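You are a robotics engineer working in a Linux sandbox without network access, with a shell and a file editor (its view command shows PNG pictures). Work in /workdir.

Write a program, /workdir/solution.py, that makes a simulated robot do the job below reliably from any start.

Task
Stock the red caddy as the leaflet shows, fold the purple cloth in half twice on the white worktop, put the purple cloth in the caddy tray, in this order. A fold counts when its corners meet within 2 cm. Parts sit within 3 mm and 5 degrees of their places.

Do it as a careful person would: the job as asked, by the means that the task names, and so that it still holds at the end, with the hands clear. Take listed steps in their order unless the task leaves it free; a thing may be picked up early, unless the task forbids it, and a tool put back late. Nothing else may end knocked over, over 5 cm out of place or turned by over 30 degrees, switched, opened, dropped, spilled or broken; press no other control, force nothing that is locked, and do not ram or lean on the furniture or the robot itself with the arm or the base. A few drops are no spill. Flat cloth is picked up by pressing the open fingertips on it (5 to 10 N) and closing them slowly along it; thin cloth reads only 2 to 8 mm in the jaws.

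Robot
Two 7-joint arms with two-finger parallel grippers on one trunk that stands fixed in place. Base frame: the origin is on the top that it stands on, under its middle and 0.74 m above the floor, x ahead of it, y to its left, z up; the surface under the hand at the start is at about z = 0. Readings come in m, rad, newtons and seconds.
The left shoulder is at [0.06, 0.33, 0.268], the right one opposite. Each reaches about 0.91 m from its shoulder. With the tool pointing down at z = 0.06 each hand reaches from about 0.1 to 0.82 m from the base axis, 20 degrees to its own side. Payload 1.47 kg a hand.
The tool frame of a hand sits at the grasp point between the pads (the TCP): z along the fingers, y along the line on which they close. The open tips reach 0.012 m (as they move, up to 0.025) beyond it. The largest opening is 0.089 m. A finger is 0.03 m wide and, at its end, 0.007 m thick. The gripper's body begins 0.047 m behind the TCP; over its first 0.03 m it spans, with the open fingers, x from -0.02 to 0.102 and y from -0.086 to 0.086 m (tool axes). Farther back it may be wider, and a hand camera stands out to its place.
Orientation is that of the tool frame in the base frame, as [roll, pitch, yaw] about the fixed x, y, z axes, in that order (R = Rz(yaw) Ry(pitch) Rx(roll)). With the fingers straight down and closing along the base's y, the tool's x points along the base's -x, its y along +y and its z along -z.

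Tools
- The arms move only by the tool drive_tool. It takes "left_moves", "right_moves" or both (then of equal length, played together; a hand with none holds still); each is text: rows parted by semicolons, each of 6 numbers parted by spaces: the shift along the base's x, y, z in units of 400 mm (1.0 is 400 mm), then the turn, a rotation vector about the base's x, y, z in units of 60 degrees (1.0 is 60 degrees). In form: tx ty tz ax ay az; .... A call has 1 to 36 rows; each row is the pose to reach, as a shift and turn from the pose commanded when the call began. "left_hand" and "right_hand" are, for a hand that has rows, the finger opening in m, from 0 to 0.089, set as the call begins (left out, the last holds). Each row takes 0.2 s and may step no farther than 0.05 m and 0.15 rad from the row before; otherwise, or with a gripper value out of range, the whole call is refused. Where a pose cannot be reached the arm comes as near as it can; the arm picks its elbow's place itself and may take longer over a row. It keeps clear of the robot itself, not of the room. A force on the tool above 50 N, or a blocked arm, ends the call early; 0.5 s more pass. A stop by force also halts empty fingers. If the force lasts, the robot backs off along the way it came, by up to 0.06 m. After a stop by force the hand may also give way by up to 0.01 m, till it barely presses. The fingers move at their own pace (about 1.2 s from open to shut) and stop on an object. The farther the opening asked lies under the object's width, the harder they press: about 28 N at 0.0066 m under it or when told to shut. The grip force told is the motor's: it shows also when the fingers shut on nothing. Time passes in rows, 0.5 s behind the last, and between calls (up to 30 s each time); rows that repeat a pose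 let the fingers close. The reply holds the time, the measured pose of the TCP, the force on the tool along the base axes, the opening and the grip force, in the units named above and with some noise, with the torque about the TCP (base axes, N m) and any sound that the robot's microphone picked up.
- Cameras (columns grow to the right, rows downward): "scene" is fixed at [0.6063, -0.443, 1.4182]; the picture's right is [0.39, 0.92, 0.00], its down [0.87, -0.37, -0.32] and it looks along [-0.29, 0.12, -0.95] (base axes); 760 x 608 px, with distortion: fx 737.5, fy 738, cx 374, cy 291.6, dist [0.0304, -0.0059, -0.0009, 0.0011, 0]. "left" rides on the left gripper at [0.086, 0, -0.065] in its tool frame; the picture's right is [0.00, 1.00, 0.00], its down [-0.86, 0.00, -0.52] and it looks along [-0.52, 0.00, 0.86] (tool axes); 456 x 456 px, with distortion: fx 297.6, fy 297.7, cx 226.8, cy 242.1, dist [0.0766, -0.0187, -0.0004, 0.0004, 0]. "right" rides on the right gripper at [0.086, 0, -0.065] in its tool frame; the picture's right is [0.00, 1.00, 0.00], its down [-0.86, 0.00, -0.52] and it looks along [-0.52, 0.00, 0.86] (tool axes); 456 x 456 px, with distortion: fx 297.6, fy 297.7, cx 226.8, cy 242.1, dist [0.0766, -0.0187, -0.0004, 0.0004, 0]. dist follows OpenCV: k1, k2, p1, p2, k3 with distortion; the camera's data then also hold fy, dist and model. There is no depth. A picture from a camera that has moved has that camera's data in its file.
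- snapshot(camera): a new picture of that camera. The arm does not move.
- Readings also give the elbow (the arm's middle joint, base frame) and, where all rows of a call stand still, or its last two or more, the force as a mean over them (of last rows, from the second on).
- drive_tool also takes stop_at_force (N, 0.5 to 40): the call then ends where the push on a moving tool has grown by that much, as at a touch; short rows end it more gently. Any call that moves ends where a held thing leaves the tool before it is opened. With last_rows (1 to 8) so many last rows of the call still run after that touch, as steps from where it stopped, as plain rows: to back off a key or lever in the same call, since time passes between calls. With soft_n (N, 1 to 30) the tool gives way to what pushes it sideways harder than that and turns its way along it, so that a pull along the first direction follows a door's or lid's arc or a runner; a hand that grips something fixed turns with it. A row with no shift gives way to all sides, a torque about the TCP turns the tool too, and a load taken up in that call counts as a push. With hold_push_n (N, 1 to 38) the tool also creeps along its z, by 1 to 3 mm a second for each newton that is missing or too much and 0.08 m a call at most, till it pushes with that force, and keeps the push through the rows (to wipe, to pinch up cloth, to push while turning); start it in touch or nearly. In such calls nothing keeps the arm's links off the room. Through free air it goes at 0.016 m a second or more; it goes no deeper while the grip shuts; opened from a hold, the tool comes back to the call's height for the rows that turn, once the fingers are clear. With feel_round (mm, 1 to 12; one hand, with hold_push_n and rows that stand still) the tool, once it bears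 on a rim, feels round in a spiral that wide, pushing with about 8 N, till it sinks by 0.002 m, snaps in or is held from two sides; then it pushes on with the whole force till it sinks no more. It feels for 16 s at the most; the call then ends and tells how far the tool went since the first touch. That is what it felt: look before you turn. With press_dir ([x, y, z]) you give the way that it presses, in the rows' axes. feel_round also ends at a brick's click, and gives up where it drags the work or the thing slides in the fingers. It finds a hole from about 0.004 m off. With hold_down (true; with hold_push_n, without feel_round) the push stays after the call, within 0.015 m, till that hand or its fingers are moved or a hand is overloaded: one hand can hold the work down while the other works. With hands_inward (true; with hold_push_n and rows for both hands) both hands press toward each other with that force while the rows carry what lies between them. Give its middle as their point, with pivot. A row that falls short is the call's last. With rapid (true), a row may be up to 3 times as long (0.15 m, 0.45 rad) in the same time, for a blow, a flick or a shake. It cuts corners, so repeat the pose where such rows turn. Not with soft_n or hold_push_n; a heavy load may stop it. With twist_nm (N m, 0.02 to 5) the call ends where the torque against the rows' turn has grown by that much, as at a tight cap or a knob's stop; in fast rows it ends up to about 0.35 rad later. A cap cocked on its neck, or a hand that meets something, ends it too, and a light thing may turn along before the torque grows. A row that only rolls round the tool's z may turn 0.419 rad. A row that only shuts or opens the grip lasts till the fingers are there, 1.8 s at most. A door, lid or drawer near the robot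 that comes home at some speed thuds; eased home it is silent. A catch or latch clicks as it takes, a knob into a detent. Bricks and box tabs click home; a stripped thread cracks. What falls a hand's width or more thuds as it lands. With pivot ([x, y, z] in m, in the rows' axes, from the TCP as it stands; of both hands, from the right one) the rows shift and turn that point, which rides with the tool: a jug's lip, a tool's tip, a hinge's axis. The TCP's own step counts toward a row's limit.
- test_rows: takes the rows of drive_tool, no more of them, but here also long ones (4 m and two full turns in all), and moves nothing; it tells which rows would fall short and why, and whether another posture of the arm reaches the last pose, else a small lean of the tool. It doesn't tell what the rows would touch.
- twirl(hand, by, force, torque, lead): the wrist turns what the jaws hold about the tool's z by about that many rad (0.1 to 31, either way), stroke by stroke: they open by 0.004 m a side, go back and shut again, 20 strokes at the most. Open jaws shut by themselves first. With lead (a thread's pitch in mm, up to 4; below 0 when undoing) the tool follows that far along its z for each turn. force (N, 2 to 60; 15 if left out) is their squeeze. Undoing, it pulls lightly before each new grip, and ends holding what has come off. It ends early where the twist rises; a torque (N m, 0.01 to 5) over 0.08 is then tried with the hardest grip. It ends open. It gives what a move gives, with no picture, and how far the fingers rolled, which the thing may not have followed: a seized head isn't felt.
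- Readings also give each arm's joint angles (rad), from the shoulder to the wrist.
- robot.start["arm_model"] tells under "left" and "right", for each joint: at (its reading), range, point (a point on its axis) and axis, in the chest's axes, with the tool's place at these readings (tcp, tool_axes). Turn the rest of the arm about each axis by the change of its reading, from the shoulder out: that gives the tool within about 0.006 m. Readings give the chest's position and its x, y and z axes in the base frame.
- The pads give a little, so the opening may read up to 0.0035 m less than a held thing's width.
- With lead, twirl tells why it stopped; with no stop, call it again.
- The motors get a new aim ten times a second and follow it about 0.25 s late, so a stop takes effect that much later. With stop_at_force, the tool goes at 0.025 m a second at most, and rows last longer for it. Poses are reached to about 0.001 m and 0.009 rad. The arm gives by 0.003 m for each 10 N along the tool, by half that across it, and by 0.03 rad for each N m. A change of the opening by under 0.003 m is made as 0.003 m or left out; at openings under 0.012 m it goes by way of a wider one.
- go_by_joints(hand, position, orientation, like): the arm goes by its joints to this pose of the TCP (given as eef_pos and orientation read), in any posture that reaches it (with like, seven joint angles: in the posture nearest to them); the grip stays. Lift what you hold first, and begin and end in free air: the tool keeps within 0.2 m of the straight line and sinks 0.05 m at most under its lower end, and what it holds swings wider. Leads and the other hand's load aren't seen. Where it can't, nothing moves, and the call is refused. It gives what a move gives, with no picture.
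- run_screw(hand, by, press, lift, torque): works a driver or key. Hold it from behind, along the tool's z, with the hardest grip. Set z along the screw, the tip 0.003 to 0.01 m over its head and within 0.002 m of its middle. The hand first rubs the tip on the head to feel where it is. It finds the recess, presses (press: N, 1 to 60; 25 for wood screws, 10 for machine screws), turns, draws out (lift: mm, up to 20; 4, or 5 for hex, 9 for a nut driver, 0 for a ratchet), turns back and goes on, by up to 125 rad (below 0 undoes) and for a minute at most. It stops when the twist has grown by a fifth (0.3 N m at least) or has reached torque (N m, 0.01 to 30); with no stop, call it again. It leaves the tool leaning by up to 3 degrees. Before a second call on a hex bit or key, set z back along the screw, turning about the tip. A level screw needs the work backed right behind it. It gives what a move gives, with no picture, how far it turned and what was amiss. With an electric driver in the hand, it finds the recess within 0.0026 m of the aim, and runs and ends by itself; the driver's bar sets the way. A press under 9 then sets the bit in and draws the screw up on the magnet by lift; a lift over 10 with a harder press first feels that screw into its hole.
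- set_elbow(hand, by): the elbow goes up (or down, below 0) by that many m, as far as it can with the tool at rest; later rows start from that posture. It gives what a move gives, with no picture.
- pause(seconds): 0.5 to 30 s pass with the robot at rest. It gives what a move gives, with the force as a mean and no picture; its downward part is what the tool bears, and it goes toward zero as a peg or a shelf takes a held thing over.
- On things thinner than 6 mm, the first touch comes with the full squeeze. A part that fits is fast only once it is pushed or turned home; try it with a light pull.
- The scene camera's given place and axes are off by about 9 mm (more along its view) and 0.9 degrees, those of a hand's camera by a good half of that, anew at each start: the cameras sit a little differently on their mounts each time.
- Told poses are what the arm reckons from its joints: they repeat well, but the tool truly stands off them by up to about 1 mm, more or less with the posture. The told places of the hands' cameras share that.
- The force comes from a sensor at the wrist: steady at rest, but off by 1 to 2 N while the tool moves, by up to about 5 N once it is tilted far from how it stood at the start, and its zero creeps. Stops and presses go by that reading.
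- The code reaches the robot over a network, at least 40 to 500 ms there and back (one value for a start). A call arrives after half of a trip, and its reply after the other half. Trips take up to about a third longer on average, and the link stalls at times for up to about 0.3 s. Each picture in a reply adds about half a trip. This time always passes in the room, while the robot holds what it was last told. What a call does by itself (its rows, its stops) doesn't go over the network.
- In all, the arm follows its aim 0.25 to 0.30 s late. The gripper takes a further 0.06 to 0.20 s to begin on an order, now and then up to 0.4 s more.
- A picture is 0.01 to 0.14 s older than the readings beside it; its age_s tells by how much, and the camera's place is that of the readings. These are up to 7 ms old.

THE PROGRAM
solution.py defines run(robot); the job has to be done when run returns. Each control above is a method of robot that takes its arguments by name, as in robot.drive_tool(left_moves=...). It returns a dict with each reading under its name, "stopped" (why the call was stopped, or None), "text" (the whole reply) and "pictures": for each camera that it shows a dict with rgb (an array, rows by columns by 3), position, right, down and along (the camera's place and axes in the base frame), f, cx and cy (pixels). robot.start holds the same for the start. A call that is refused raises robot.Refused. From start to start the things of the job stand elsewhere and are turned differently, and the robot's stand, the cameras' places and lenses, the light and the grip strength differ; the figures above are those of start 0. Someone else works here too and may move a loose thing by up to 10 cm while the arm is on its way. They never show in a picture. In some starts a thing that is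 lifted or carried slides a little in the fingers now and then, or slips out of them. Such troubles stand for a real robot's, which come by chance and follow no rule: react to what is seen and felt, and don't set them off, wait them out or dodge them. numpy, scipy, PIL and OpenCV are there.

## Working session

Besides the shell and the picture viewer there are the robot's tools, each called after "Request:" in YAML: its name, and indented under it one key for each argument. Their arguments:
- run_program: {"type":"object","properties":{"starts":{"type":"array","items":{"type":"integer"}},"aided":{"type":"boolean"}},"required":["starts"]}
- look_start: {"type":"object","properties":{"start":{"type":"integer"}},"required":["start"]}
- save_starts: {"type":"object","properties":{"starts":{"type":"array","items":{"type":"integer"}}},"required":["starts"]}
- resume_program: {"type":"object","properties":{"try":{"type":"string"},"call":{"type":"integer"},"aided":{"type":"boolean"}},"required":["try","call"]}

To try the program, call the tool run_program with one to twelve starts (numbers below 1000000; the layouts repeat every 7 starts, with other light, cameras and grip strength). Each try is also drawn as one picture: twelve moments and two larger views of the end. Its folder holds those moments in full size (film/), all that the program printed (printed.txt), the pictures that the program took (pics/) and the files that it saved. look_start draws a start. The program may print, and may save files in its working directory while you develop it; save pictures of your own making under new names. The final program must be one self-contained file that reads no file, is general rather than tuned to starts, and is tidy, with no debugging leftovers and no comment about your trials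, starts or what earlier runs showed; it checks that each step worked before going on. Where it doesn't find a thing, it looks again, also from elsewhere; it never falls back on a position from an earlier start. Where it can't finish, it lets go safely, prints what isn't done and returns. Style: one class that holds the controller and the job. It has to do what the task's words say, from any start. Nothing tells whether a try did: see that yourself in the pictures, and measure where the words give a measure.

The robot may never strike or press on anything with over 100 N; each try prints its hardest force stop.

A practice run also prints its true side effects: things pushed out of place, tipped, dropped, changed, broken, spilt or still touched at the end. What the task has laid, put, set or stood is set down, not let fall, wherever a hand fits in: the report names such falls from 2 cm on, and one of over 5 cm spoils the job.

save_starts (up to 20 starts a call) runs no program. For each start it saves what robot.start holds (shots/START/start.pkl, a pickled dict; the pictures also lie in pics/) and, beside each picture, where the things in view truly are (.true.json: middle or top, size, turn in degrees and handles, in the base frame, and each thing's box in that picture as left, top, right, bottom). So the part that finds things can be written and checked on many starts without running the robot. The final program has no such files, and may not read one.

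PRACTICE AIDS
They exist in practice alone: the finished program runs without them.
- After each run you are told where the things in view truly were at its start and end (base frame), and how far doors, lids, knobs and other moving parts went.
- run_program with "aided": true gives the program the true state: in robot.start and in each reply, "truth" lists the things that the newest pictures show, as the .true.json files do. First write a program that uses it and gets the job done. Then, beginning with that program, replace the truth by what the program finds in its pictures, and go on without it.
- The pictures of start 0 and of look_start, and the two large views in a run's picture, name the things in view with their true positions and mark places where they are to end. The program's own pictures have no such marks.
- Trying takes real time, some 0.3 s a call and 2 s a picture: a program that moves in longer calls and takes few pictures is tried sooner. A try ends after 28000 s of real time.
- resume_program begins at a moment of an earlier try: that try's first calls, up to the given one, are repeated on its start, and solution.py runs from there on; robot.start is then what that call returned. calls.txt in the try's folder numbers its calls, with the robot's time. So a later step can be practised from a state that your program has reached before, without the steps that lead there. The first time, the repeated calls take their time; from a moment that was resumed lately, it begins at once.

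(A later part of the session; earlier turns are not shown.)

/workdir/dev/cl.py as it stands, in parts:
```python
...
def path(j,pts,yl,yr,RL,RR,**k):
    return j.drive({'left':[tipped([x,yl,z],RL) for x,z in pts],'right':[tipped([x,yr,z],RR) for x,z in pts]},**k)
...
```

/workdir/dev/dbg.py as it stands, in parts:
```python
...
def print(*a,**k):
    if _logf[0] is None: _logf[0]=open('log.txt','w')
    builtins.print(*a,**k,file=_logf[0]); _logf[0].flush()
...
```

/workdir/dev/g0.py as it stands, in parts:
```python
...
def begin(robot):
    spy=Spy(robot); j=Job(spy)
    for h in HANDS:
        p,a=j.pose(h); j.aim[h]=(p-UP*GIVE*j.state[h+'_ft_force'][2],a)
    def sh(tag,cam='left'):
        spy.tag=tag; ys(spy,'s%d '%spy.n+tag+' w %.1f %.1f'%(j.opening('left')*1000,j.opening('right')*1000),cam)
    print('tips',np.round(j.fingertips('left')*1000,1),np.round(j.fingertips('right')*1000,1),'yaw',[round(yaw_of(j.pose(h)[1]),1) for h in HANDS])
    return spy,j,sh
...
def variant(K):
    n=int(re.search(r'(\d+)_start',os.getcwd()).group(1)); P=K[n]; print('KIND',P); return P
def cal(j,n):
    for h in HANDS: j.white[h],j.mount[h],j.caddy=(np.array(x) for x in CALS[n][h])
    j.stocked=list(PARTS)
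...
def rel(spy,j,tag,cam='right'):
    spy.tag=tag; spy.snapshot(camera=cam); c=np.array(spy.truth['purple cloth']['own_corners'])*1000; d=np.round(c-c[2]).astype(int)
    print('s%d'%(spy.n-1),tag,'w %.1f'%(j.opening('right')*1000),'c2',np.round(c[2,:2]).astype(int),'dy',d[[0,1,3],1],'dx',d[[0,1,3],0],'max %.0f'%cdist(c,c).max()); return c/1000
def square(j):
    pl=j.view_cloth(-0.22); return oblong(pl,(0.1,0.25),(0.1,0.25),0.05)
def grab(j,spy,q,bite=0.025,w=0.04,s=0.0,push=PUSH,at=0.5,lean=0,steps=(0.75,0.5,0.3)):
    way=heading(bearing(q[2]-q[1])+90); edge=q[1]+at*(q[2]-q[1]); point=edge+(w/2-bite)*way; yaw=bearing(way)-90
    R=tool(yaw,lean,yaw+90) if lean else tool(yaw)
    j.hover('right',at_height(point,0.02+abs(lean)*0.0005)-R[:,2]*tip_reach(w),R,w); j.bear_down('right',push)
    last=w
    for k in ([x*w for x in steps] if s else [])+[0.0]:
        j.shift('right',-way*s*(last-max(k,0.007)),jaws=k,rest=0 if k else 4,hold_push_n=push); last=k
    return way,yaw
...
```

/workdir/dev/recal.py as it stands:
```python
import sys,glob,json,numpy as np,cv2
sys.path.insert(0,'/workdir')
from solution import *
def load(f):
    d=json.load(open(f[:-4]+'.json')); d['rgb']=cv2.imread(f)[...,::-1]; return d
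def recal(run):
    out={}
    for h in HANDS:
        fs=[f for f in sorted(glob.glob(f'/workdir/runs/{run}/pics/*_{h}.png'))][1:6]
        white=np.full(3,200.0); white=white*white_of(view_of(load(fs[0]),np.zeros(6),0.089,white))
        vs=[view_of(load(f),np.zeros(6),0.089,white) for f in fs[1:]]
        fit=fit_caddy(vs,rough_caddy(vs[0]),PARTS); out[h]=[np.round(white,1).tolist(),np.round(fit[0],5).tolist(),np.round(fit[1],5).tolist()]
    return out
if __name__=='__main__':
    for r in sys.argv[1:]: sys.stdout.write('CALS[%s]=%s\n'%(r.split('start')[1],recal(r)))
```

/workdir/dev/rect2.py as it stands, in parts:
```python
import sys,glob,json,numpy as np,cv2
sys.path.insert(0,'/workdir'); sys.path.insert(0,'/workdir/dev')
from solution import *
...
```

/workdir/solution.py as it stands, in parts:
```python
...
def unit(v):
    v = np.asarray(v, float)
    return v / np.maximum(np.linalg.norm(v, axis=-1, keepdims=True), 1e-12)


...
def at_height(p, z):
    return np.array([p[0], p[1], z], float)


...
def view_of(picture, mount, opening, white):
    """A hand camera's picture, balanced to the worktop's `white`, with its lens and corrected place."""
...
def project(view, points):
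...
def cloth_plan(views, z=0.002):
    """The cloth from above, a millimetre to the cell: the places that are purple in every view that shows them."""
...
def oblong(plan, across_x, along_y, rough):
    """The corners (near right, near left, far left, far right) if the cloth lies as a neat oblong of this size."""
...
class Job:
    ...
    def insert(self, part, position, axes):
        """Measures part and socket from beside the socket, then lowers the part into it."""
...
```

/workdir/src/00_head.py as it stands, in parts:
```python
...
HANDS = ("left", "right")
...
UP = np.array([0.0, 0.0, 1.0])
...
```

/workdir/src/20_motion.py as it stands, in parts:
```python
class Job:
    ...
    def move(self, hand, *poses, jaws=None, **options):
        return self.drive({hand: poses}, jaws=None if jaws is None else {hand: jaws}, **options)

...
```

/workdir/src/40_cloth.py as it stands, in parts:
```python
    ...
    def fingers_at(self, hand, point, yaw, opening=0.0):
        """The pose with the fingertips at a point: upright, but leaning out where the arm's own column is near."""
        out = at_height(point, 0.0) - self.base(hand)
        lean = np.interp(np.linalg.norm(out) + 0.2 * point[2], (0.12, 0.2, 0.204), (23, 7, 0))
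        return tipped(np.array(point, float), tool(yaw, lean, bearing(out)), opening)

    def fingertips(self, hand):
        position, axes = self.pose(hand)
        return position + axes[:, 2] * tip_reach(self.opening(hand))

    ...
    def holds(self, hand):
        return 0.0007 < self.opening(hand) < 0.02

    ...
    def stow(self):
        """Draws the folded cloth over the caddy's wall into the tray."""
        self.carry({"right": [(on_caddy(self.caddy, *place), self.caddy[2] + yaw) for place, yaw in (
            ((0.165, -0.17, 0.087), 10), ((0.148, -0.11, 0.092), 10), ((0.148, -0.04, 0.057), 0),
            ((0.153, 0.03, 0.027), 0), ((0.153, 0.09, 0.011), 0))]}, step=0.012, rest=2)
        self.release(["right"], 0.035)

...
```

View /workdir/v/b.png

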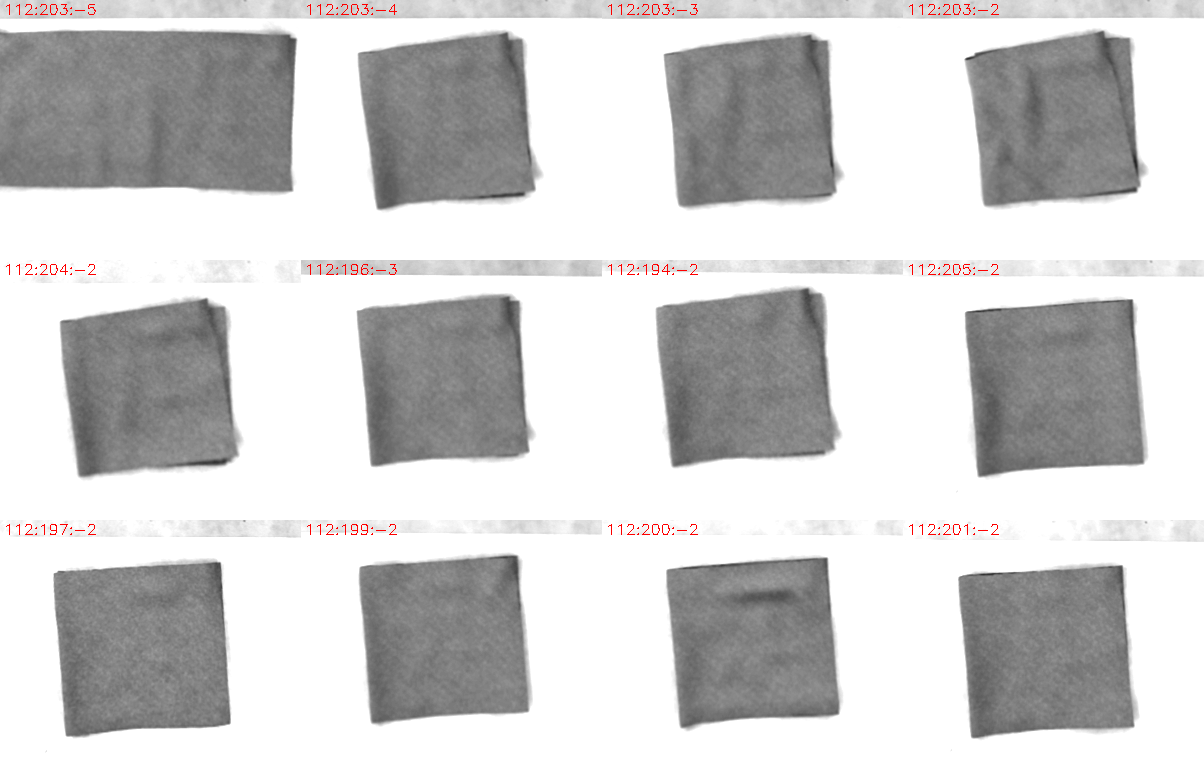

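View /workdir/v/a.png

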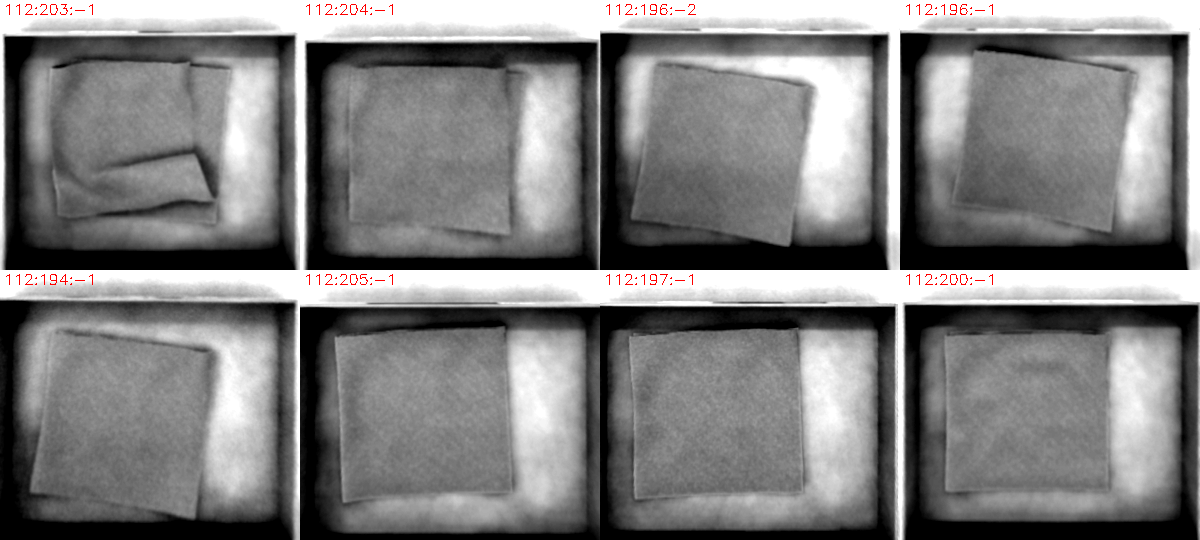

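```bash
cd /workdir && cat mkf.sh dev/g0.py dev/g1.py src/90_run.py; grep -n "def stow" -A22 bak/solution_110.py; cat runs/111_start*/printed.txt | grep -i -c crease; sed -n '/def __init__/,/def drive/p' src/20_motion.py | head -70
```

```text
#!/bin/bash
cd /workdir; ./mk.sh src/*.py dev/model.py dev/cals.py dev/dbg.py dev/cl.py "$@"; python3 -c "import solution"
import os,re
def begin(robot):
    spy=Spy(robot); j=Job(spy)
    for h in HANDS:
        p,a=j.pose(h); j.aim[h]=(p-UP*GIVE*j.state[h+'_ft_force'][2],a)
    def sh(tag,cam='left'):
        spy.tag=tag; ys(spy,'s%d '%spy.n+tag+' w %.1f %.1f'%(j.opening('left')*1000,j.opening('right')*1000),cam)
    print('tips',np.round(j.fingertips('left')*1000,1),np.round(j.fingertips('right')*1000,1),'yaw',[round(yaw_of(j.pose(h)[1]),1) for h in HANDS])
    return spy,j,sh
def land(j,sh,span,landing=LANDING,mid=True):
    poses={h:[] for h in HANDS}
    for x,y,z,lean,ahead in landing:
        point=np.array([x,y,z]); poses['left'].append(tipped(point,tool(0,lean,90))); poses['right'].append(j.fingers_at('right',point-span*heading(ahead),180))
    j.tow({h:w[:1] for h,w in poses.items()},0.02,4)
    if mid: sh('turned')
    j.tow({h:w[1:] for h,w in poses.items()},0.012,2)
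    if mid: sh('landed')
    j.release(HANDS,0.022); sh('END')
def variant(K):
    n=int(re.search(r'(\d+)_start',os.getcwd()).group(1)); P=K[n]; print('KIND',P); return P
def cal(j,n):
    for h in HANDS: j.white[h],j.mount[h],j.caddy=(np.array(x) for x in CALS[n][h])
    j.stocked=list(PARTS)
def close2(j,ws):
    for s in (*CLOSING,None):
        j.drive({h:[j.aim[h]] for h in HANDS},jaws={h:0.0 if s is None else 0.012+(ws[h]-0.012)*s for h in HANDS},rest=5 if s is None else 0,hold_push_n=PUSH)
def hang(j,sh):
    j.drive({h:j.through(h,[j.raised(h,0.166)]) for h in HANDS},step=0.018,rest=2); sh('hang')
def off(spy,tag,cam='left'):
    spy.tag=tag; spy.snapshot(camera=cam); c=np.array(spy.truth['purple cloth']['own_corners'])*1000
    print('s%d'%(spy.n-1),tag,'y',np.round(c[:,1]).astype(int),'x',np.round(c[:,0]).astype(int),'off %.1f'%((c[0,1]+c[1,1]-c[2,1]-c[3,1])/2)); return c/1000
def sched(w):
    return [w]+[0.012+(w-0.012)*s for s in ((0.881,0.712,0.508,0.271,0.0) if w>0.037 else (0.82,0.58,0.3,0.0))]
def nip_trial(j,spy,c,**kw):
    P=dict(w=0.0415,dy=0.0,s=0.0,push=PUSH,roll=0.0,inset=0.0,first=0,ease=0,yaw=0.0,up=0.0,pitch=0.0,wr=0.0415); P.update(kw)
    xm=c[:,0].mean(); yc=c[2:,1].mean(); th=(c[1,0]+c[2,0]-c[0,0]-c[3,0])/2/0.312
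    pts={'left':np.array([xm-0.0111-P['inset'],yc-0.0003+P['dy'],0.014]),'right':np.array([xm-0.1413,yc+0.0012+0.13*th,0.014])}
    yaw=-np.degrees(th); ws={'left':sched(P['w']),'right':sched(P['wr'])}
    R=tool(yaw+P['yaw'],P['roll'],90) if not P['pitch'] else tool(yaw+P['yaw'],P['pitch'],0)
    j.drive({'left':[tipped(pts['left']+UP*0.01*P['first'],R,P['w']) if P['pitch'] else (pts['left']+UP*0.01*P['first']-R[:,2]*tip_reach(P['w']),R)],'right':[j.fingers_at('right',pts['right'],yaw+180,P['wr'])]},jaws={h:ws[h][0] for h in HANDS},rest=1,step=0.02)
    def shut(H):
        n=len(ws[H[0]]); last=ws[H[0]][0]
        for k in range(1,n+1):
            w={h:ws[h][k] if k<len(ws[h]) else 0.0 for h in H}; d=heading(-90)*P['s']*(last-max(w[H[0]],0.012))*('left' in H); last=max(w[H[0]],0.012)
            if P['ease'] and 'left' in H and w['left']<P['ease']:
                if P['ease']<1: j.shift('left',UP*(0.002+P['up']))
                j.drive({h:[j.aim[h]] for h in H},jaws=dict.fromkeys(H,0.0),rest=3); return
            j.drive({h:[(j.aim[h][0]+d,j.aim[h][1])] for h in H},jaws=w,rest=0 if k<n else 3,hold_push_n=P['push'] if 'left' in H else PUSH)
    if P['first']:
        j.bear_down('right'); shut(['right'])
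        if P['first']>1: j.shift('right',UP*0.001*P['first'])
        j.shift('left',-UP*0.006); j.bear_down('left',P['push']); shut(['left'])
    else:
        j.bear_down('left',P['push']); j.bear_down('right'); shut(list(HANDS))
    spy.tag='T'; spy.snapshot(camera='left'); e=np.array(spy.truth['purple cloth']['own_corners'])
    print('s%d T'%(spy.n-1),re.sub(r"[{}' ]",'',str(kw)),'w %.1f %.1f'%(j.opening('left')*1000,j.opening('right')*1000),'moved',np.round(np.abs(e-c)[:,1]*1000).astype(int),'off %.1f'%((c[0,1]+c[1,1]-c[2,1]-c[3,1])*500),'x %d th %.1f'%(xm*1000,yaw))
    return P
def restore(j,spy,P):
    if P['ease'] or P['first']>1:
        for h in HANDS:
            if j.state[h+'_ft_force'][2]<3: j.bear_down(h,PUSH,1)
    j.drive({h:[(j.aim[h][0]+heading(90)*P['s']*0.0295,j.aim[h][1])] for h in HANDS},jaws=dict.fromkeys(HANDS,0.042),rest=1)
    j.drive({h:[(j.aim[h][0]+UP*0.012,j.aim[h][1])] for h in HANDS})
    spy.snapshot(camera='left'); return np.array(spy.truth['purple cloth']['own_corners'])
def rel(spy,j,tag,cam='right'):
    spy.tag=tag; spy.snapshot(camera=cam); c=np.array(spy.truth['purple cloth']['own_corners'])*1000; d=np.round(c-c[2]).astype(int)
    print('s%d'%(spy.n-1),tag,'w %.1f'%(j.opening('right')*1000),'c2',np.round(c[2,:2]).astype(int),'dy',d[[0,1,3],1],'dx',d[[0,1,3],0],'max %.0f'%cdist(c,c).max()); return c/1000
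def square(j):
    pl=j.view_cloth(-0.22); return oblong(pl,(0.1,0.25),(0.1,0.25),0.05)
def grab(j,spy,q,bite=0.025,w=0.04,s=0.0,push=PUSH,at=0.5,lean=0,steps=(0.75,0.5,0.3)):
    way=heading(bearing(q[2]-q[1])+90); edge=q[1]+at*(q[2]-q[1]); point=edge+(w/2-bite)*way; yaw=bearing(way)-90
    R=tool(yaw,lean,yaw+90) if lean else tool(yaw)
    j.hover('right',at_height(point,0.02+abs(lean)*0.0005)-R[:,2]*tip_reach(w),R,w); j.bear_down('right',push)
    last=w
    for k in ([x*w for x in steps] if s else [])+[0.0]:
        j.shift('right',-way*s*(last-max(k,0.007)),jaws=k,rest=0 if k else 4,hold_push_n=push); last=k
    return way,yaw
def mini(j,spy,back=0.0,**kw):
    q=square(j); print('--',kw,'crease',np.round(q[1:3,:2]*1000).astype(int).tolist())
    way,yaw=grab(j,spy,q,**kw); rel(spy,j,'shut')
    p=j.fingertips('right')
    j.drive({'right':[j.fingers_at('right',at_height(p+way*a,z),yaw) for a,z in ((0.003,0.025),(0.018,0.02),(0.03,0.011))]},step=0.012,rest=2); rel(spy,j,'laid')
    j.release(['right'],0.035); c=rel(spy,j,'free')
    if c[2,1]>-0.27:
        m=at_height(c[2]+(-0.078,0.05,0),0.02); j.hover('right',*j.fingers_at('right',m,0),0.0); j.bear_down('right',3,1)
        j.shift('right',heading(-90)*0.05,step=0.012,hold_push_n=3); j.shift('right',UP*0.05); rel(spy,j,'back')
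STOW=(((0.165, -0.17, 0.087), 10), ((0.145, -0.11, 0.092), 10), ((0.145, -0.04, 0.057), 0),((0.148, 0.03, 0.027), 0), ((0.148, 0.085, 0.011), 0))
def real_stow(j,spy,**kw):
    q=square(j); print('--',kw,'crease',np.round(q[1:3,:2]*1000).astype(int).tolist())
    grab(j,spy,q,**kw); rel(spy,j,'shut'); W=[(on_caddy(j.caddy,*p),j.caddy[2]+y) for p,y in STOW]
    j.carry({'right':W[:1]},step=0.012,rest=0); rel(spy,j,'up')
    j.carry({'right':W[1:]},step=0.012,rest=2); rel(spy,j,'laid')
    j.release(['right'],0.035); rel(spy,j,'FREE')
def stroke(j,spy,iron=0):
    for w in (0.016,0.032,0.048,0.062): j.drive({h:[j.aim[h]] for h in HANDS},jaws=dict.fromkeys(HANDS,w),hold_push_n=PUSH)
    j.drive({h:[(j.aim[h][0]+UP*0.014,j.aim[h][1])] for h in HANDS})
    if iron:
        j.drive({h:[j.aim[h]] for h in HANDS},jaws=dict.fromkeys(HANDS,iron))
        for h in HANDS: j.bear_down(h,10,10)
        j.drive({h:[(j.aim[h][0]+UP*0.014,j.aim[h][1])] for h in HANDS})
    return off(spy,'flat')
def run(robot):
    spy,j,sh=begin(robot); cal(j,163)
    j.drive({h:[(j.aim[h][0]+UP*0.012,j.aim[h][1])] for h in HANDS}); c=off(spy,'free')
    for dy,iron in ((0.0,0),(-0.002,0),(-0.007,0),(-0.001,0.004),(-0.001,0)):
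        nip_trial(j,spy,c,dy=dy); c=stroke(j,spy,iron)
    print('real',time.time()-spy.t0)

    # ------------------------------------------------------------ the job

    def prepare(self):
        for hand, other in zip(HANDS, HANDS[::-1]):
            self.park(other)
            self.calibrate(hand)

    def run(self):
        steps = [(self.prepare, "find the caddy"), (self.stock, "stock the caddy"),
                 (self.fold_and_stow, "fold the cloth twice and put it in the tray")]
        for done, (step, _) in enumerate(steps):
            try:
                step()
            except (Trouble, self.robot.Refused) as trouble:
                print(f"Giving up: {trouble}. Not done: {'; '.join(words for _, words in steps[done:])}.")
                return
        print("Done: the caddy is stocked, and the folded cloth lies in its tray.")


def run(robot):
    Job(robot).run()
1710:    def stow(self, corners):
1711-        """Draws the folded cloth by its crease over the caddy's wall into the tray.
1712-
1713-        The fingers take in little more than the crease, since a deeper bite would pleat the top layer.
1714-        """
1715-        way = unit(corners[1] + corners[2] - corners[0] - corners[3])
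1716-        if not self.pinch({"right": (corners[1:3].mean(0) - 0.003 * way, bearing(way) - 90)}, [0.03]):
1717-            raise Trouble("the folded cloth could not be pinched")
1718-        self.carry({"right": [(on_caddy(self.caddy, *place), self.caddy[2] + yaw) for place, yaw in (
1719-            ((0.165, -0.17, 0.087), 10), ((0.145, -0.11, 0.092), 10), ((0.145, -0.04, 0.057), 0),
1720-            ((0.15, 0.03, 0.027), 0), ((0.15, 0.09, 0.011), 0))]}, step=0.012, rest=2)
1721-        self.release(["right"], 0.035)
1722-
1723-    def in_tray(self, corners):
1724-        across_row, along_row, _ = np.transpose((corners - at_height(self.caddy, 0.0)) @ tool(self.caddy[2]))
1725-        return np.all((across_row > TRAY[0]) & (across_row < TRAY[1]) & (np.abs(along_row) < TRAY[3]))
1726-
1727-    def put_down(self):
1728-        """After a mishap: lays what a hand still holds of the cloth on the worktop."""
1729-        self.drive({hand: [self.aim[hand]] for hand in HANDS}, rest=3)
1730-        holder = next((hand for hand in ("right", "left") if self.holds(hand)), None)
1731-        for hand in HANDS:
1732-            if hand != holder:
0
    def __init__(self, robot):
        self.robot = robot
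        self.state = robot.start
        self.arms = robot.start["arm_model"]
        self.chest = np.array(robot.start["chest position"], float)
        self.aim = {hand: self.pose(hand) for hand in HANDS}
        self.mount = {hand: np.zeros(6) for hand in HANDS}
        self.caddy = None
        self.white = {hand: np.full(3, 200.0) for hand in HANDS}
        self.loose = {}
        self.held = None
        self.tried = []
        self.heap = []
        self.stocked = []
        self.aside = ASIDE
        self.bites = [BITE]

    # ------------------------------------------------------------ the arms

    def pose(self, hand):
        return (np.array(self.state[hand + "_eef_pos"], float),
                Rotation.from_euler("xyz", self.state[hand + "_orientation"]).as_matrix())

    def opening(self, hand):
        return self.state[hand + "_width"]

    def base(self, hand):
        return at_height(self.chest + self.arms[hand]["point"][0], 0.0)

    def around(self, hand, degrees, radius, z):
        return at_height(self.base(hand) + radius * heading(degrees), z)

    def chain(self, hand, angles):
        """The tool's pose and every joint's point and axis at these joint angles."""
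        arm = self.arms[hand]
        axes, shift, points, lines = np.eye(3), np.zeros(3), [], []
        for point, axis, change in zip(arm["point"], unit(arm["axis"]), np.subtract(angles, arm["at"])):
            points.append(axes @ (self.chest + point) + shift)
            lines.append(axes @ axis)
            step = turn(lines[-1] * change)
            axes, shift = step @ axes, step @ (shift - points[-1]) + points[-1]
        return (axes @ (self.chest + arm["tcp"]) + shift, axes @ np.transpose(arm["tool_axes"]),
                np.array(points), np.array(lines))

    def posture(self, hand, position, axes):
        """Joint angles with the elbow up for a tool pose, and how far they miss it."""
        limits = np.array(self.arms[hand]["range"])
        sign = np.sign(self.arms[hand]["axis"][0][2])
        way = bearing(position - 0.247 * axes[:, 2] - self.base(hand))
        roll = wrap(way - yaw_of(axes))
        angles = np.array([np.radians(way) * sign, -0.3, 0.0, 2.0, 0.0, 1.4, np.radians(roll) * sign])
        for _ in range(60):
            now, now_axes, points, lines = self.chain(hand, angles)
            miss = np.r_[position - now, 0.3 * turn_between(now_axes, axes), -0.3 * angles[2]]
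            if np.linalg.norm(miss) < 3e-4:
                break
            slope = np.vstack([np.cross(lines, now - points).T, 0.3 * lines.T, 0.3 * np.eye(7)[2]])
            step = np.linalg.solve(slope.T @ slope + 1e-4 * np.eye(7), slope.T @ miss)
            angles = np.clip(angles + step * min(1.0, 0.5 / np.abs(step).max()), limits[:, 0], limits[:, 1])
        return angles, float(np.linalg.norm(miss))

    def rows_text(self, hand, poses):
        start, start_axes = self.aim[hand]
        rows, before = [], np.zeros(3)
        for position, axes in poses:
            vector = turn_between(start_axes, axes)
            before = min(vector, vector - 2 * np.pi * unit(vector), key=lambda v: np.linalg.norm(v - before))
            rows.append(" ".join(f"{v:.5f}" for v in np.r_[(position - start) / 0.4, before / np.radians(60)]))
        return "; ".join(rows)
```

```bash
cd /workdir && sed -n '/def drive/,/def arrived/p' src/20_motion.py | head -90; sed -n '/^def oblong/,/^def far_part/p;/^def grips_across/,/^$/p' src/15_cloth_vision.py | head -90; grep -n snapshot runs/112_start204/calls.txt | tail -4; grep -n snapshot runs/112_start203/calls.txt | tail -5;  grep -n snapshot runs/112_start205/calls.txt | tail -3
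```

```text
    def drive(self, ways, step=0.045, jaws=None, rest=0, **options):
        """Takes each hand through its poses, together; returns why the motion was stopped, if it was."""
        rows = {hand: [self.aim[hand]] for hand in ways}
        for goals in zip(*ways.values()):
            legs = {}
            for hand, (position, axes) in zip(ways, goals):
                start, start_axes = rows[hand][-1]
                legs[hand] = (start, position - start, start_axes, turn_between(start_axes, axes))
            count = max(1, *(int(np.ceil(max(np.linalg.norm(shift) / step, np.linalg.norm(vector) / 0.14)))
                             for _, shift, _, vector in legs.values()))
            for hand, (start, shift, start_axes, vector) in legs.items():
                rows[hand] += [(start + shift * s, turn(vector * s) @ start_axes)
                               for s in np.arange(1, count + 1) / count]
        rows = {hand: poses[1:] + poses[-1:] * rest for hand, poses in rows.items()}
        for first in range(0, len(next(iter(rows.values()))), 36):
            call = {hand + "_moves": self.rows_text(hand, poses[first:first + 36]) for hand, poses in rows.items()}
            call.update({hand + "_hand": float(width) for hand, width in (jaws or {}).items()})
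            self.state = self.robot.drive_tool(**call, **options)
            astray = "out of reach" in self.state["text"] or self.state["stopped"]
            for hand, poses in rows.items():
                self.aim[hand] = poses[first:first + 36][-1]
                if astray or "hold_push_n" in options or not self.arrived(hand, self.aim[hand][0], 0.008):
                    position, axes = self.pose(hand)
                    give = 0.0 if astray else GIVE * self.state[hand + "_ft_force"][2]
                    self.aim[hand] = position - UP * give, axes
            if astray:
                break
        return self.state["stopped"]

    def move(self, hand, *poses, jaws=None, **options):
        return self.drive({hand: poses}, jaws=None if jaws is None else {hand: jaws}, **options)

    def shift(self, hand, by, **options):
        return self.move(hand, (self.aim[hand][0] + by, self.aim[hand][1]), **options)

    def set_jaws(self, hand, width):
        return self.move(hand, self.aim[hand], jaws=width)

    def arrived(self, hand, position, within=0.004):
def oblong(plan, across_x, along_y, rough):
    """The corners (near right, near left, far left, far right) if the cloth lies as a neat oblong of this size."""
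    corners, stray = quadrangle(plan)
    corners = corners[np.argsort([(-90.0 - bearing(corner - corners.mean(0))) % 360 for corner in corners])]
    sides = np.linalg.norm(corners - np.roll(corners, -1, 0), axis=1)
    fits = all(low < side < high for side, (low, high) in zip(sides, (along_y, across_x) * 2))
    return corners if fits and stray < rough else None


def untucked(plan, corners):
    """These corners, if any, with the near ones where they would lie if none of the near hem were tucked under."""
    if corners is not None:
        way = unit(corners[2:].mean(0) - corners[:2].mean(0))
        corners[:2] += np.outer(np.percentile(plan.outline @ way, 8) - corners[:2] @ way, way)
    return corners


def grips_across(left, right):
def grips_across(left, right):
    """Where and facing which way the hands pinch the cloth just inside both ends of a line."""
    """Where and facing which way the hands pinch the cloth just inside both ends of a line."""
    way = unit(left - right)
    way = unit(left - right)
    return {"left": (left - 0.013 * way, bearing(way)), "right": (right + 0.013 * way, bearing(-way))}
    return {"left": (left - 0.013 * way, bearing(way)), "right": (right + 0.013 * way, bearing(-way))}



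def far_part(plan):
213:213 469.2 s snapshot
242:242 528.5 s snapshot
271:271 595.8 s snapshot
284:284 625.4 s snapshot
213:213 438.9 s snapshot
242:242 499.2 s snapshot
253:253 517.7 s snapshot
264:264 536.5 s snapshot
277:277 563.8 s snapshot
214:214 445.2 s snapshot
243:243 509.9 s snapshot
256:256 537.9 s snapshot
```

```bash
cd /workdir && for f in $(grep -l "crease \[" runs/*/printed.txt); do echo $f; grep -E "^-- |shut|free|FREE|up " $f | cut -c1-130; done | head -120; cat dev/cals.py | cut -c1-200 | head -5; cat dev/dbg.py | head -40; cat mk.sh
```

```text
CALS={26: {'left': [[192.0, 183.0, 167.0], [-0.00109, -0.001, -0.00296, -0.00464, 0.00785, 0.00036], [0.10752, 0.0952, 0.27396]], 'right': [[203.0, 193.0, 176.0], [0.00067, 0.00099, 0.01311, -0.00116,

CALS[47]={'left': [[204.0, 192.0, 178.0], [0.00046, -0.00024, 0.00357, -0.00042, 0.00959, 0.00418], [0.10628, 0.09578, -0.09476]], 'right': [[240.0, 220.0, 197.0], [0.00571, 0.00014, -0.00631, 0.00068

CALS[48]={'left': [[213.5, 201.0, 178.0], [-0.00347, 0.00044, -0.00102, 0.00511, 0.00759, 0.00853], [0.10782, 0.09366, -0.0344]], 'right': [[193.0, 182.0, 165.0], [-0.00654, -0.00507, 0.00131, -0.0021

import pickle, time
np.set_printoptions(precision=4, suppress=True, linewidth=170)
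class Spy:
    """wraps the robot: saves every picture with the state, logs stops"""
    def __init__(s,robot,verbose=False):
        s._r=robot; s.Refused=robot.Refused; s.start=dict(robot.start); s.start.setdefault('arm_model',MODEL); s.last=s.start; s.n=0; s.tag=''; s.truth={}; s.verbose=verbose; s.t0=time.time(); s.limit=1e9
        s.note(s.start)
    def note(s,r):
        for t in r.get('truth') or []: s.truth[t['name']]=t
    def __getattr__(s,name):
        f=getattr(s._r,name)
        def call(**kw):
            if time.time()-s.t0>s.limit: raise TimeoutError('dev limit')
            try: r=f(**kw)
            except s.Refused as x:
                print('  REFUSED',name,str(x)[:150]); raise
            if name=='snapshot':
                s.note(r); c=kw['camera']; d=dict(r['pictures'][c]); d['truth']=r.get('truth'); d['tag']=s.tag; d['hand']=c
                d['state']={k:v for k,v in s.last.items() if k not in('pictures','text','truth','arm_model')}
                d['extra']=s.extra() if 'extra' in s.__dict__ else None
                pickle.dump(d,open(f's{s.n:03d}_{c}.pkl','wb')); s.n+=1
            elif name!='test_rows':
                s.last=r
                far='out of reach' in r['text']
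                if far or (r['stopped'] and 'stop_at_force' not in kw) or s.verbose:
                    for h in HANDS:
                        if h+'_moves' in kw or kw.get('hand')==h: print(f"  [{r['time_s']:.1f}] {s.tag} {name} {h} {np.array(r[h+'_eef_pos'])} w {r[h+'_width']} F {r[h+'_ft_force']} q {np.round(r[h+'_joint angles'],2)} {'SHORT' if far else ''} {r['stopped'] or ''}")
                if far and s.verbose is not None: print('     ',[l[:300] for l in r['text'].split('\n') if 'reach' in l])
                for l in r['text'].split('\n'):
                    if any(k in l.lower() for k in('sound','thud','heard','microphone')): print(f"  [{r['time_s']:.1f}] SOUND",l[:200])
            return r
        return call
import builtins
_logf=[None]
def print(*a,**k):
    if _logf[0] is None: _logf[0]=open('log.txt','w')
    builtins.print(*a,**k,file=_logf[0]); _logf[0].flush()
def brief(v):
    if isinstance(v,SimpleNamespace): return getattr(v,'name','view')
#!/bin/bash
cat "$@" > /workdir/solution.py
```

```bash
cd /workdir && for f in $(grep -l "crease \[" runs/*/log.txt runs/*/*/log.txt 2>/dev/null); do echo $f; grep -E "^-- |shut|free|FREE|up " $f | sed 's/crease.*//' | cut -c1-110; done | head -130; sed -n '40,80p' dev/dbg.py | cut -c1-160; cat dev/cl.py | cut -c1-160 | head -30
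```

```text
runs/104_start163/log.txt
s0 free y [-394  -83  -80 -388] x [393 397 398 394] off -4.5
-- {'s': 0.5} 
s8 shut w 3.5 c2 [ 384 -309] dy [-14 -11  -6] dx [ 1 -3  5] max 15
s10 free w 35.2 c2 [ 383 -292] dy [-14 -12  -2] dx [ 0 -4  3] max 16
-- {'s': 0.5, 'bite': 0.035, 'w': 0.046} 
s12 shut w 5.1 c2 [ 381 -293] dy [-14 -12  -2] dx [-2 -5  2] max 16
s14 free w 35.2 c2 [ 366 -279] dy [-14 -11  -2] dx [-6 -6 -2] max 17
-- {'s': 0.75} 
s16 shut w 3.8 c2 [ 365 -283] dy [-13 -10   0] dx [-7 -6 -2] max 16
s18 free w 34.9 c2 [ 366 -257] dy [-14 -11   0] dx [-6 -5 -2] max 17
-- {} 
s21 shut w 3.2 c2 [ 366 -293] dy [-14 -11   3] dx [-6 -6 -2] max 17
s23 free w 35.2 c2 [ 371 -261] dy [-14 -11   3] dx [-5 -5 -2] max 17
runs/105_start163/log.txt
s0 free y [-394  -83  -80 -388] x [393 397 398 394] off -4.5
-- {} 
s5 shut w 3.8 c2 [ 387 -296] dy [-11 -10   1] dx [ 7 -2  9] max 17
s6 up w 3.2 c2 [ 356 -149] dy [-10 -10   1] dx [ 8 -1  9] max 16
s8 FREE w 34.6 c2 [324  41] dy [-8 -6 -3] dx [ 5 -2  5] max 12
runs/106_start163/log.txt
s0 free y [-394  -83  -80 -388] x [393 397 398 394] off -4.5
-- {'s': 0.5, 'lean': 10} 
s5 shut w 4.8 c2 [ 388 -310] dy [-9 -8  0] dx [ 3 -5  7] max 16
s6 up w 4.5 c2 [ 360 -144] dy [-9 -9 -1] dx [ 3 -4  6] max 15
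  [528.3] up drive_tool right [0.2495 0.005  0.1054] w 0.0045 F [-0.1, -0.9, 0.1] q [ 0.82 -0.08  0.23  2.52  
runs/107_start163/log.txt
s0 free y [-394  -83  -80 -388] x [393 397 398 394] off -4.5
-- {'bite': 0.017, 'w': 0.03, 's': 0.5} 
s5 shut w 6.7 c2 [ 387 -306] dy [-12 -11   0] dx [ 5 -5  9] max 19
s6 up w 2.6 c2 [ 354 -159] dy [-11 -11   2] dx [ 5 -5  7] max 19
s8 FREE w 34.9 c2 [309  30] dy [-13 -10  -4] dx [-1 -8  3] max 14
runs/108_start163/log.txt
s0 free y [-394  -83  -80 -388] x [393 397 398 394] off -4.5
-- {'bite': 0.04, 'w': 0.052, 's': 0.5, 'lean': 6} 
s5 shut w 9.9 c2 [ 390 -313] dy [-9 -8  2] dx [ 2 -5  5] max 17
s6 up w 9.3 c2 [ 363 -147] dy [ -9 -10   5] dx [ 2 -4  2] max 18
s8 FREE w 35.2 c2 [327  37] dy [-9 -6 13] dx [-1 -6  6] max 24
    if isinstance(v,SimpleNamespace): return getattr(v,'name','view')
    if isinstance(v,np.ndarray): return str(np.round(v,4)).replace('\n','') if v.shape!=(3,3) else 'yaw%.0f/z%s'%(bearing(np.cross(v[:,1],-UP)),np.round(v[:,2],
    if isinstance(v,(tuple,list)): return '('+', '.join(brief(x) for x in v)+')' if len(v)<6 else '[%d]'%len(v)
    if isinstance(v,float): return '%.4f'%v
    return str(v)[:60]
def trace(j,spy,names):
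    spy.extra=lambda:dict(mount=dict(j.mount),white=dict(j.white),caddy=j.caddy)
    for n in names:
        def mk(n,f):
            def g(*a,**k):
                old=spy.tag; spy.tag=n
                try: r=f(*a,**k)
                except Trouble as e:
                    print(f"[{spy.last['time_s']:.0f}] {n} TROUBLE {str(e)[:90]}"); raise
                finally: spy.tag=old
                print(f"[{spy.last['time_s']:.0f} s{spy.n-1}] {n}",' '.join(brief(x) for x in a if isinstance(x,(SimpleNamespace,str)))[:30],'->',brief(r) if no
                if n=='survey': print('   ',{k:brief(v) for k,v in j.loose.items()})
                return r
            return g
        setattr(j,n,mk(n,getattr(j,n)))
def resumed(robot,n):
    spy=Spy(robot); j=Job(spy)
    for h in HANDS: j.white[h],j.mount[h],j.caddy=(np.array(x) for x in CALS[n][h])
    j.stocked=list(PARTS); spy.extra=lambda:dict(mount=dict(j.mount),white=dict(j.white),caddy=j.caddy)
    return spy,j
def scene(spy,tag=''):
    spy.tag=tag; r=spy.snapshot(camera='scene'); return corners(spy,tag)
def corners(spy,tag=''):
    t=spy.truth['purple cloth']; c=np.array(t['own_corners'])
    print(f"[{spy.last['time_s']:.0f} s{spy.n-1}]",tag,np.round(c*1000).astype(int).tolist(),'open',t.get('lies_open'),'top',t.get('top_z')); return c
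def hands(j):
    for h in HANDS: print('   ',h,j.pose(h)[0],'w',j.opening(h),'F',j.state[h+'_ft_force'],'q',np.round(j.state[h+'_joint angles'],2))
def pinch(j,hand,point,axes,opening=0.04,push=7):
    j.move(hand,tipped(point+UP*0.015,axes,opening),jaws=opening,rest=2)
    j.move(hand,tipped(point-UP*0.012,axes,opening),step=0.004,stop_at_force=4)
    j.move(hand,j.aim[hand],rest=2,hold_push_n=push)
    j.move(hand,j.aim[hand],jaws=0.0,rest=8,hold_push_n=push)
    print('pinch',hand,j.opening(hand),j.pose(hand)[0])
def path(j,pts,yl,yr,RL,RR,**k):
    return j.drive({'left':[tipped([x,yl,z],RL) for x,z in pts],'right':[tipped([x,yr,z],RR) for x,z in pts]},**k)
def overview(j,spy,tag):
    j.park('left'); j.swing('right',np.array([0.30,-0.24,0.27]),tool(0,-8)); spy.tag=tag; v=j.look('right'); corners(spy,tag); return v
def lay_forward(j,spy,yl,yr,RL,RR,x0=0.16,x1=0.40,hang=0.28):
    path(j,[(x0,hang+0.05),(x0,hang-0.01)],yl,yr,RL,RR,rest=3); corners(spy,'touch')
    path(j,[((x0+x1)/2,0.11),(x1,0.012)],yl,yr,RL,RR,step=0.02,rest=2)
def release(j,hs=HANDS,w=0.04,up=0.1):
    j.drive({h:[j.aim[h]] for h in hs},jaws={h:w for h in hs})
    j.drive({h:[(j.aim[h][0]+UP*up,j.aim[h][1])] for h in hs},step=0.025)
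def taut(j,limit=3.0,step=0.008,most=30):
    for k in range(most):
```

```bash
cd /workdir && cat > dev/g2.py <<'EOF'
def run(robot):
    spy,j,sh=begin(robot); cal(j,163)
    for h in HANDS: j.mount[h]=np.zeros(6); j.white[h]=np.array([235.,220.,205.])
    j.caddy=np.array([0.1078,0.095,0.0])
    P=variant({113:dict(bite=0.0205,w=0.0325,lean=7),114:dict(bite=0.0205,w=0.0325),115:dict(bite=0.025,w=0.04),116:dict(bite=0.0205,w=0.0325,lean=7,s=0.5),
      117:dict(bite=0.0205,w=0.0325,s=0.5)})
    c=rel(spy,j,'start'); q=square(j); print('q',np.round(q[:,:2]*1000).tolist(),'true',np.round(c*1000).tolist())
    way,yaw=grab(j,spy,q,**P); rel(spy,j,'shut'); print('tips',j.fingertips('right'),j.state['right_ft_force'])
    if j.holds('right'):
        if P.get('lean'): j.move('right',j.fingers_at('right',j.fingertips('right')+UP*0.015+way*0.005,yaw),step=0.01)
        j.stow(); rel(spy,j,'FREE')
    print('real',time.time()-spy.t0)
EOF
./mkf.sh dev/g0.py dev/g2.py
```

```text
(no output)
```

Request:
resume_program:
  try: "112_start203"
  call: 241
  aided: true

```text
start 203: the program ran to its end; ended at 528 s after 17 calls; force stops 0; side effects: none; picture: runs/113_start203/film.png
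truly, at the start (base frame, m): cleaner can middle [0.195, -0.527, 0.067], turned 83.0 degrees; dye can middle [0.066, -0.681, 0.067], turned 103.0 degrees; developer can middle [0.158, -0.412, 0.067], turned 142.0 degrees; pocket lamp middle [0.325, -0.622, 0.052], turned 75.0 degrees; marking crayon middle [0.267, -0.491, 0.043], turned 96.0 degrees; purple cloth middle [0.227, -0.266, 0.019], its own corners [[0.198, -0.319, 0.001], [0.143, -0.22, 0.001], [0.334, -0.242, 0.001], [0.223, -0.389, 0.002]], 28% lying open; white worktop top [0.044, -0.24, 0.0], turned 90.0 degrees; caddy tray top [0.254, 0.095, 0.004], turned 90.0 degrees; clipboard middle [-0.148, -0.73, 0.009], turned 94.0 degrees; red caddy middle [0.217, 0.095, 0.021], turned 90.0 degrees
truly, at the end (base frame, m): cleaner can middle [0.107, -0.002, 0.071], turned 156.0 degrees; dye can middle [0.107, 0.058, 0.071], turned -84.0 degrees; developer can middle [0.107, 0.157, 0.071], turned -108.0 degrees; pocket lamp middle [0.108, 0.108, 0.056], turned -154.0 degrees; marking crayon middle [0.108, 0.205, 0.047], turned 55.0 degrees; purple cloth middle [0.256, 0.119, 0.008], its own corners [[0.328, 0.035, 0.013], [0.321, 0.037, 0.006], [0.326, 0.04, 0.005], [0.336, 0.053, 0.012]], 27% lying open; white worktop top [0.044, -0.24, 0.0], turned 90.0 degrees; caddy tray top [0.254, 0.095, 0.004], turned 90.0 degrees; red caddy middle [0.217, 0.095, 0.021], turned 90.0 degrees
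```

```bash
cd /workdir; cat runs/113_start203/log.txt
```

```text
tips [474.6 402.2 275. ] [ 301.6 -240.2  258.1] yaw [9.8, 0.1]
KIND {'bite': 0.0205, 'w': 0.0325, 'lean': 7}
s0 start w 88.7 c2 [ 389 -308] dy [-10  -8   5] dx [ 2 -6  8] max 20
q [[237.0, -331.0], [224.0, -176.0], [377.0, -155.0], [398.0, -319.0]] true [[391.0, -318.0, 7.0], [383.0, -316.0, 1.0], [389.0, -308.0, 1.0], [397.0, -303.0, 8.0]]
s2 shut w 4.3 c2 [ 388 -300] dy [-9 -8 11] dx [ 1 -7  8] max 25
tips [ 0.3029 -0.1683  0.0029] [0.6, -0.1, 6.4]
s3 FREE w 34.8 c2 [326  40] dy [-5 -3 13] dx [ 2 -5 10] max 23
real 74.38462686538696
```

```bash
cd /workdir && cat > dev/g2.py <<'EOF'
def run(robot):
    spy,j,sh=begin(robot); cal(j,163)
    for h in HANDS: j.mount[h]=np.zeros(6); j.white[h]=np.array([235.,220.,205.])
    j.caddy=np.array([0.1078,0.095,0.0])
    P=variant({114:dict(bite=0.022,w=0.034,s=0.5),115:dict(bite=0.022,w=0.034,s=0.5,lean=5),116:dict(bite=0.025,w=0.034,s=0.8,lean=3),
      117:dict(bite=0.0205,w=0.0325)})
    q=np.array([[237.0, -331.0,0], [224.0, -176.0,0], [377.0, -155.0,0], [398.0, -319.0,0]])/1000
    way,yaw=grab(j,spy,q,**P); rel(spy,j,'shut'); print('tips',j.fingertips('right'),j.state['right_ft_force'])
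    if j.holds('right'):
        if P.get('lean'): j.move('right',j.fingers_at('right',j.fingertips('right')+UP*0.015+way*0.005,yaw),step=0.01)
        j.stow(); rel(spy,j,'FREE')
    print('real',time.time()-spy.t0)
EOF
./mkf.sh dev/g0.py dev/g2.py
```

```text
(no output)
```

Request:
resume_program:
  try: "112_start203"
  call: 241
  aided: true

```text
start 203: the program ran to its end; ended at 528 s after 15 calls; force stops 0; side effects: none; picture: runs/114_start203/film.png
truly, at the start (base frame, m): cleaner can middle [0.195, -0.527, 0.067], turned 83.0 degrees; dye can middle [0.066, -0.681, 0.067], turned 103.0 degrees; developer can middle [0.158, -0.412, 0.067], turned 142.0 degrees; pocket lamp middle [0.325, -0.622, 0.052], turned 75.0 degrees; marking crayon middle [0.267, -0.491, 0.043], turned 96.0 degrees; purple cloth middle [0.227, -0.266, 0.019], its own corners [[0.198, -0.319, 0.001], [0.143, -0.22, 0.001], [0.334, -0.242, 0.001], [0.223, -0.389, 0.002]], 28% lying open; white worktop top [0.044, -0.24, 0.0], turned 90.0 degrees; caddy tray top [0.254, 0.095, 0.004], turned 90.0 degrees; clipboard middle [-0.148, -0.73, 0.009], turned 94.0 degrees; red caddy middle [0.217, 0.095, 0.021], turned 90.0 degrees
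truly, at the end (base frame, m): cleaner can middle [0.107, -0.002, 0.071], turned 156.0 degrees; dye can middle [0.107, 0.058, 0.071], turned -84.0 degrees; developer can middle [0.107, 0.157, 0.071], turned -108.0 degrees; pocket lamp middle [0.108, 0.108, 0.056], turned -154.0 degrees; marking crayon middle [0.108, 0.205, 0.047], turned 55.0 degrees; purple cloth middle [0.26, 0.12, 0.008], its own corners [[0.333, 0.037, 0.015], [0.328, 0.039, 0.006], [0.332, 0.041, 0.005], [0.346, 0.063, 0.012]], 27% lying open; white worktop top [0.044, -0.24, 0.0], turned 90.0 degrees; caddy tray top [0.254, 0.095, 0.004], turned 90.0 degrees; red caddy middle [0.217, 0.095, 0.021], turned 90.0 degrees
```

```bash
cd /workdir; cat runs/114_start203/log.txt
```

```text
tips [474.6 402.2 275. ] [ 301.6 -240.2  258.1] yaw [9.8, 0.1]
KIND {'bite': 0.022, 'w': 0.034, 's': 0.5}
s0 shut w 4.3 c2 [ 389 -308] dy [-10  -8   7] dx [ 2 -6  9] max 22
tips [ 0.3044 -0.1832  0.0029] [-0.3, 1.5, 5.0]
s1 FREE w 34.8 c2 [332  41] dy [-4 -2 22] dx [ 1 -4 14] max 31
real 82.9592535495758
```

```bash
cd /workdir && cp bak/solution_112.py solution.py && grep -n "^ASIDE" bak/solution_110.py && cat > dev/ends.py <<'EOF'
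import sys,glob,numpy as np,cv2
sys.path.insert(0,'/workdir'); sys.path.insert(0,'/workdir/dev')
from solution import *
from recal import load
ims=[]
for run,sts in (('111',range(182,194)),('112',range(194,206))):
  for st in sts:
    fs=sorted(glob.glob(f'/workdir/runs/{run}_start{st}/pics/*_right.png'))
    for f in fs[-9:] if st not in (185,187,193) else fs[8:]:
        d=load(f)
        if abs(d['position'][2]-0.32)>0.03: continue
        rgb=d['rgb']; v=view_of(d,np.zeros(6),0.089,np.percentile(rgb.reshape(-1,3),85,axis=0))
        pl=cloth_plan([v])
        q=None if pl is None else oblong(pl,(0.14,0.178),(0.28,0.35),0.02)
        if q is None: continue
        w=unit(q[1]-q[0]); u=np.cross(w,UP)
        print(st,f.split('/')[-1][:3],'far-near %.1f'%((np.linalg.norm(q[2]-q[3])-np.linalg.norm(q[1]-q[0]))*1000),'near %.0f'%(np.linalg.norm(q[1]-q[0])*1000),'shear L %.1f R %.1f'%((q[2]-q[1])@w*1000,(q[3]-q[0])@w*1000),'wid %.0f %.0f'%((q[2]-q[1])@u*1000,(q[3]-q[0])@u*1000))
        two=[]
        for c in (q[2],q[3]):
            A,B=np.meshgrid(np.arange(0.012,-0.04,-0.0004),np.arange(0.02,-0.02,-0.0004),indexing='ij'); P=at_height(c,0.003)+A[...,None]*u+B[...,None]*w
            px=project(v,P).astype(np.float32); im=cv2.remap(np.ascontiguousarray(rgb[...,::-1]),px[...,0],px[...,1],cv2.INTER_CUBIC)
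            g=im[...,2].astype(float); m=np.percentile(g,25); two.append(np.uint8(np.clip((g/m-1)*300+128,0,255)))
        im=cv2.cvtColor(np.hstack(two),cv2.COLOR_GRAY2BGR); cv2.putText(im,str(st),(3,14),0,0.5,(0,0,255),1); im[:,-2:]=0; ims.append(im); break
cols=6;h,w=ims[0].shape[:2]; o=np.zeros((h*((len(ims)-1)//cols+1),w*cols,3),np.uint8)
for k,i in enumerate(ims): o[k//cols*h:k//cols*h+h,k%cols*w:k%cols*w+w]=i
cv2.imwrite('/workdir/v/a.png',o)
EOF
timeout 100 python3 dev/ends.py
```

```text
49:ASIDE = -0.0022         # how far from the strip's middle the hands first try that
194 258 far-near 4.5 near 317 shear L 1.6 R -2.9 wid 157 160
195 455 far-near 2.3 near 315 shear L 0.5 R -1.8 wid 159 159
196 254 far-near -0.7 near 309 shear L -1.2 R -0.6 wid 154 155
197 300 far-near -3.4 near 326 shear L -1.1 R 2.3 wid 164 163
198 250 far-near 6.5 near 306 shear L 2.2 R -4.3 wid 152 155
199 300 far-near 3.1 near 307 shear L 5.0 R 1.9 wid 153 157
200 473 far-near 5.4 near 310 shear L 2.3 R -3.1 wid 158 156
201 330 far-near 3.7 near 316 shear L 1.2 R -2.5 wid 160 158
202 253 far-near 2.2 near 308 shear L 0.9 R -1.3 wid 156 155
203 253 far-near 5.4 near 309 shear L 2.1 R -3.3 wid 155 160
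204 252 far-near 1.5 near 312 shear L 2.1 R 0.7 wid 152 158
205 253 far-near 0.3 near 325 shear L 0.2 R -0.1 wid 162 164
```

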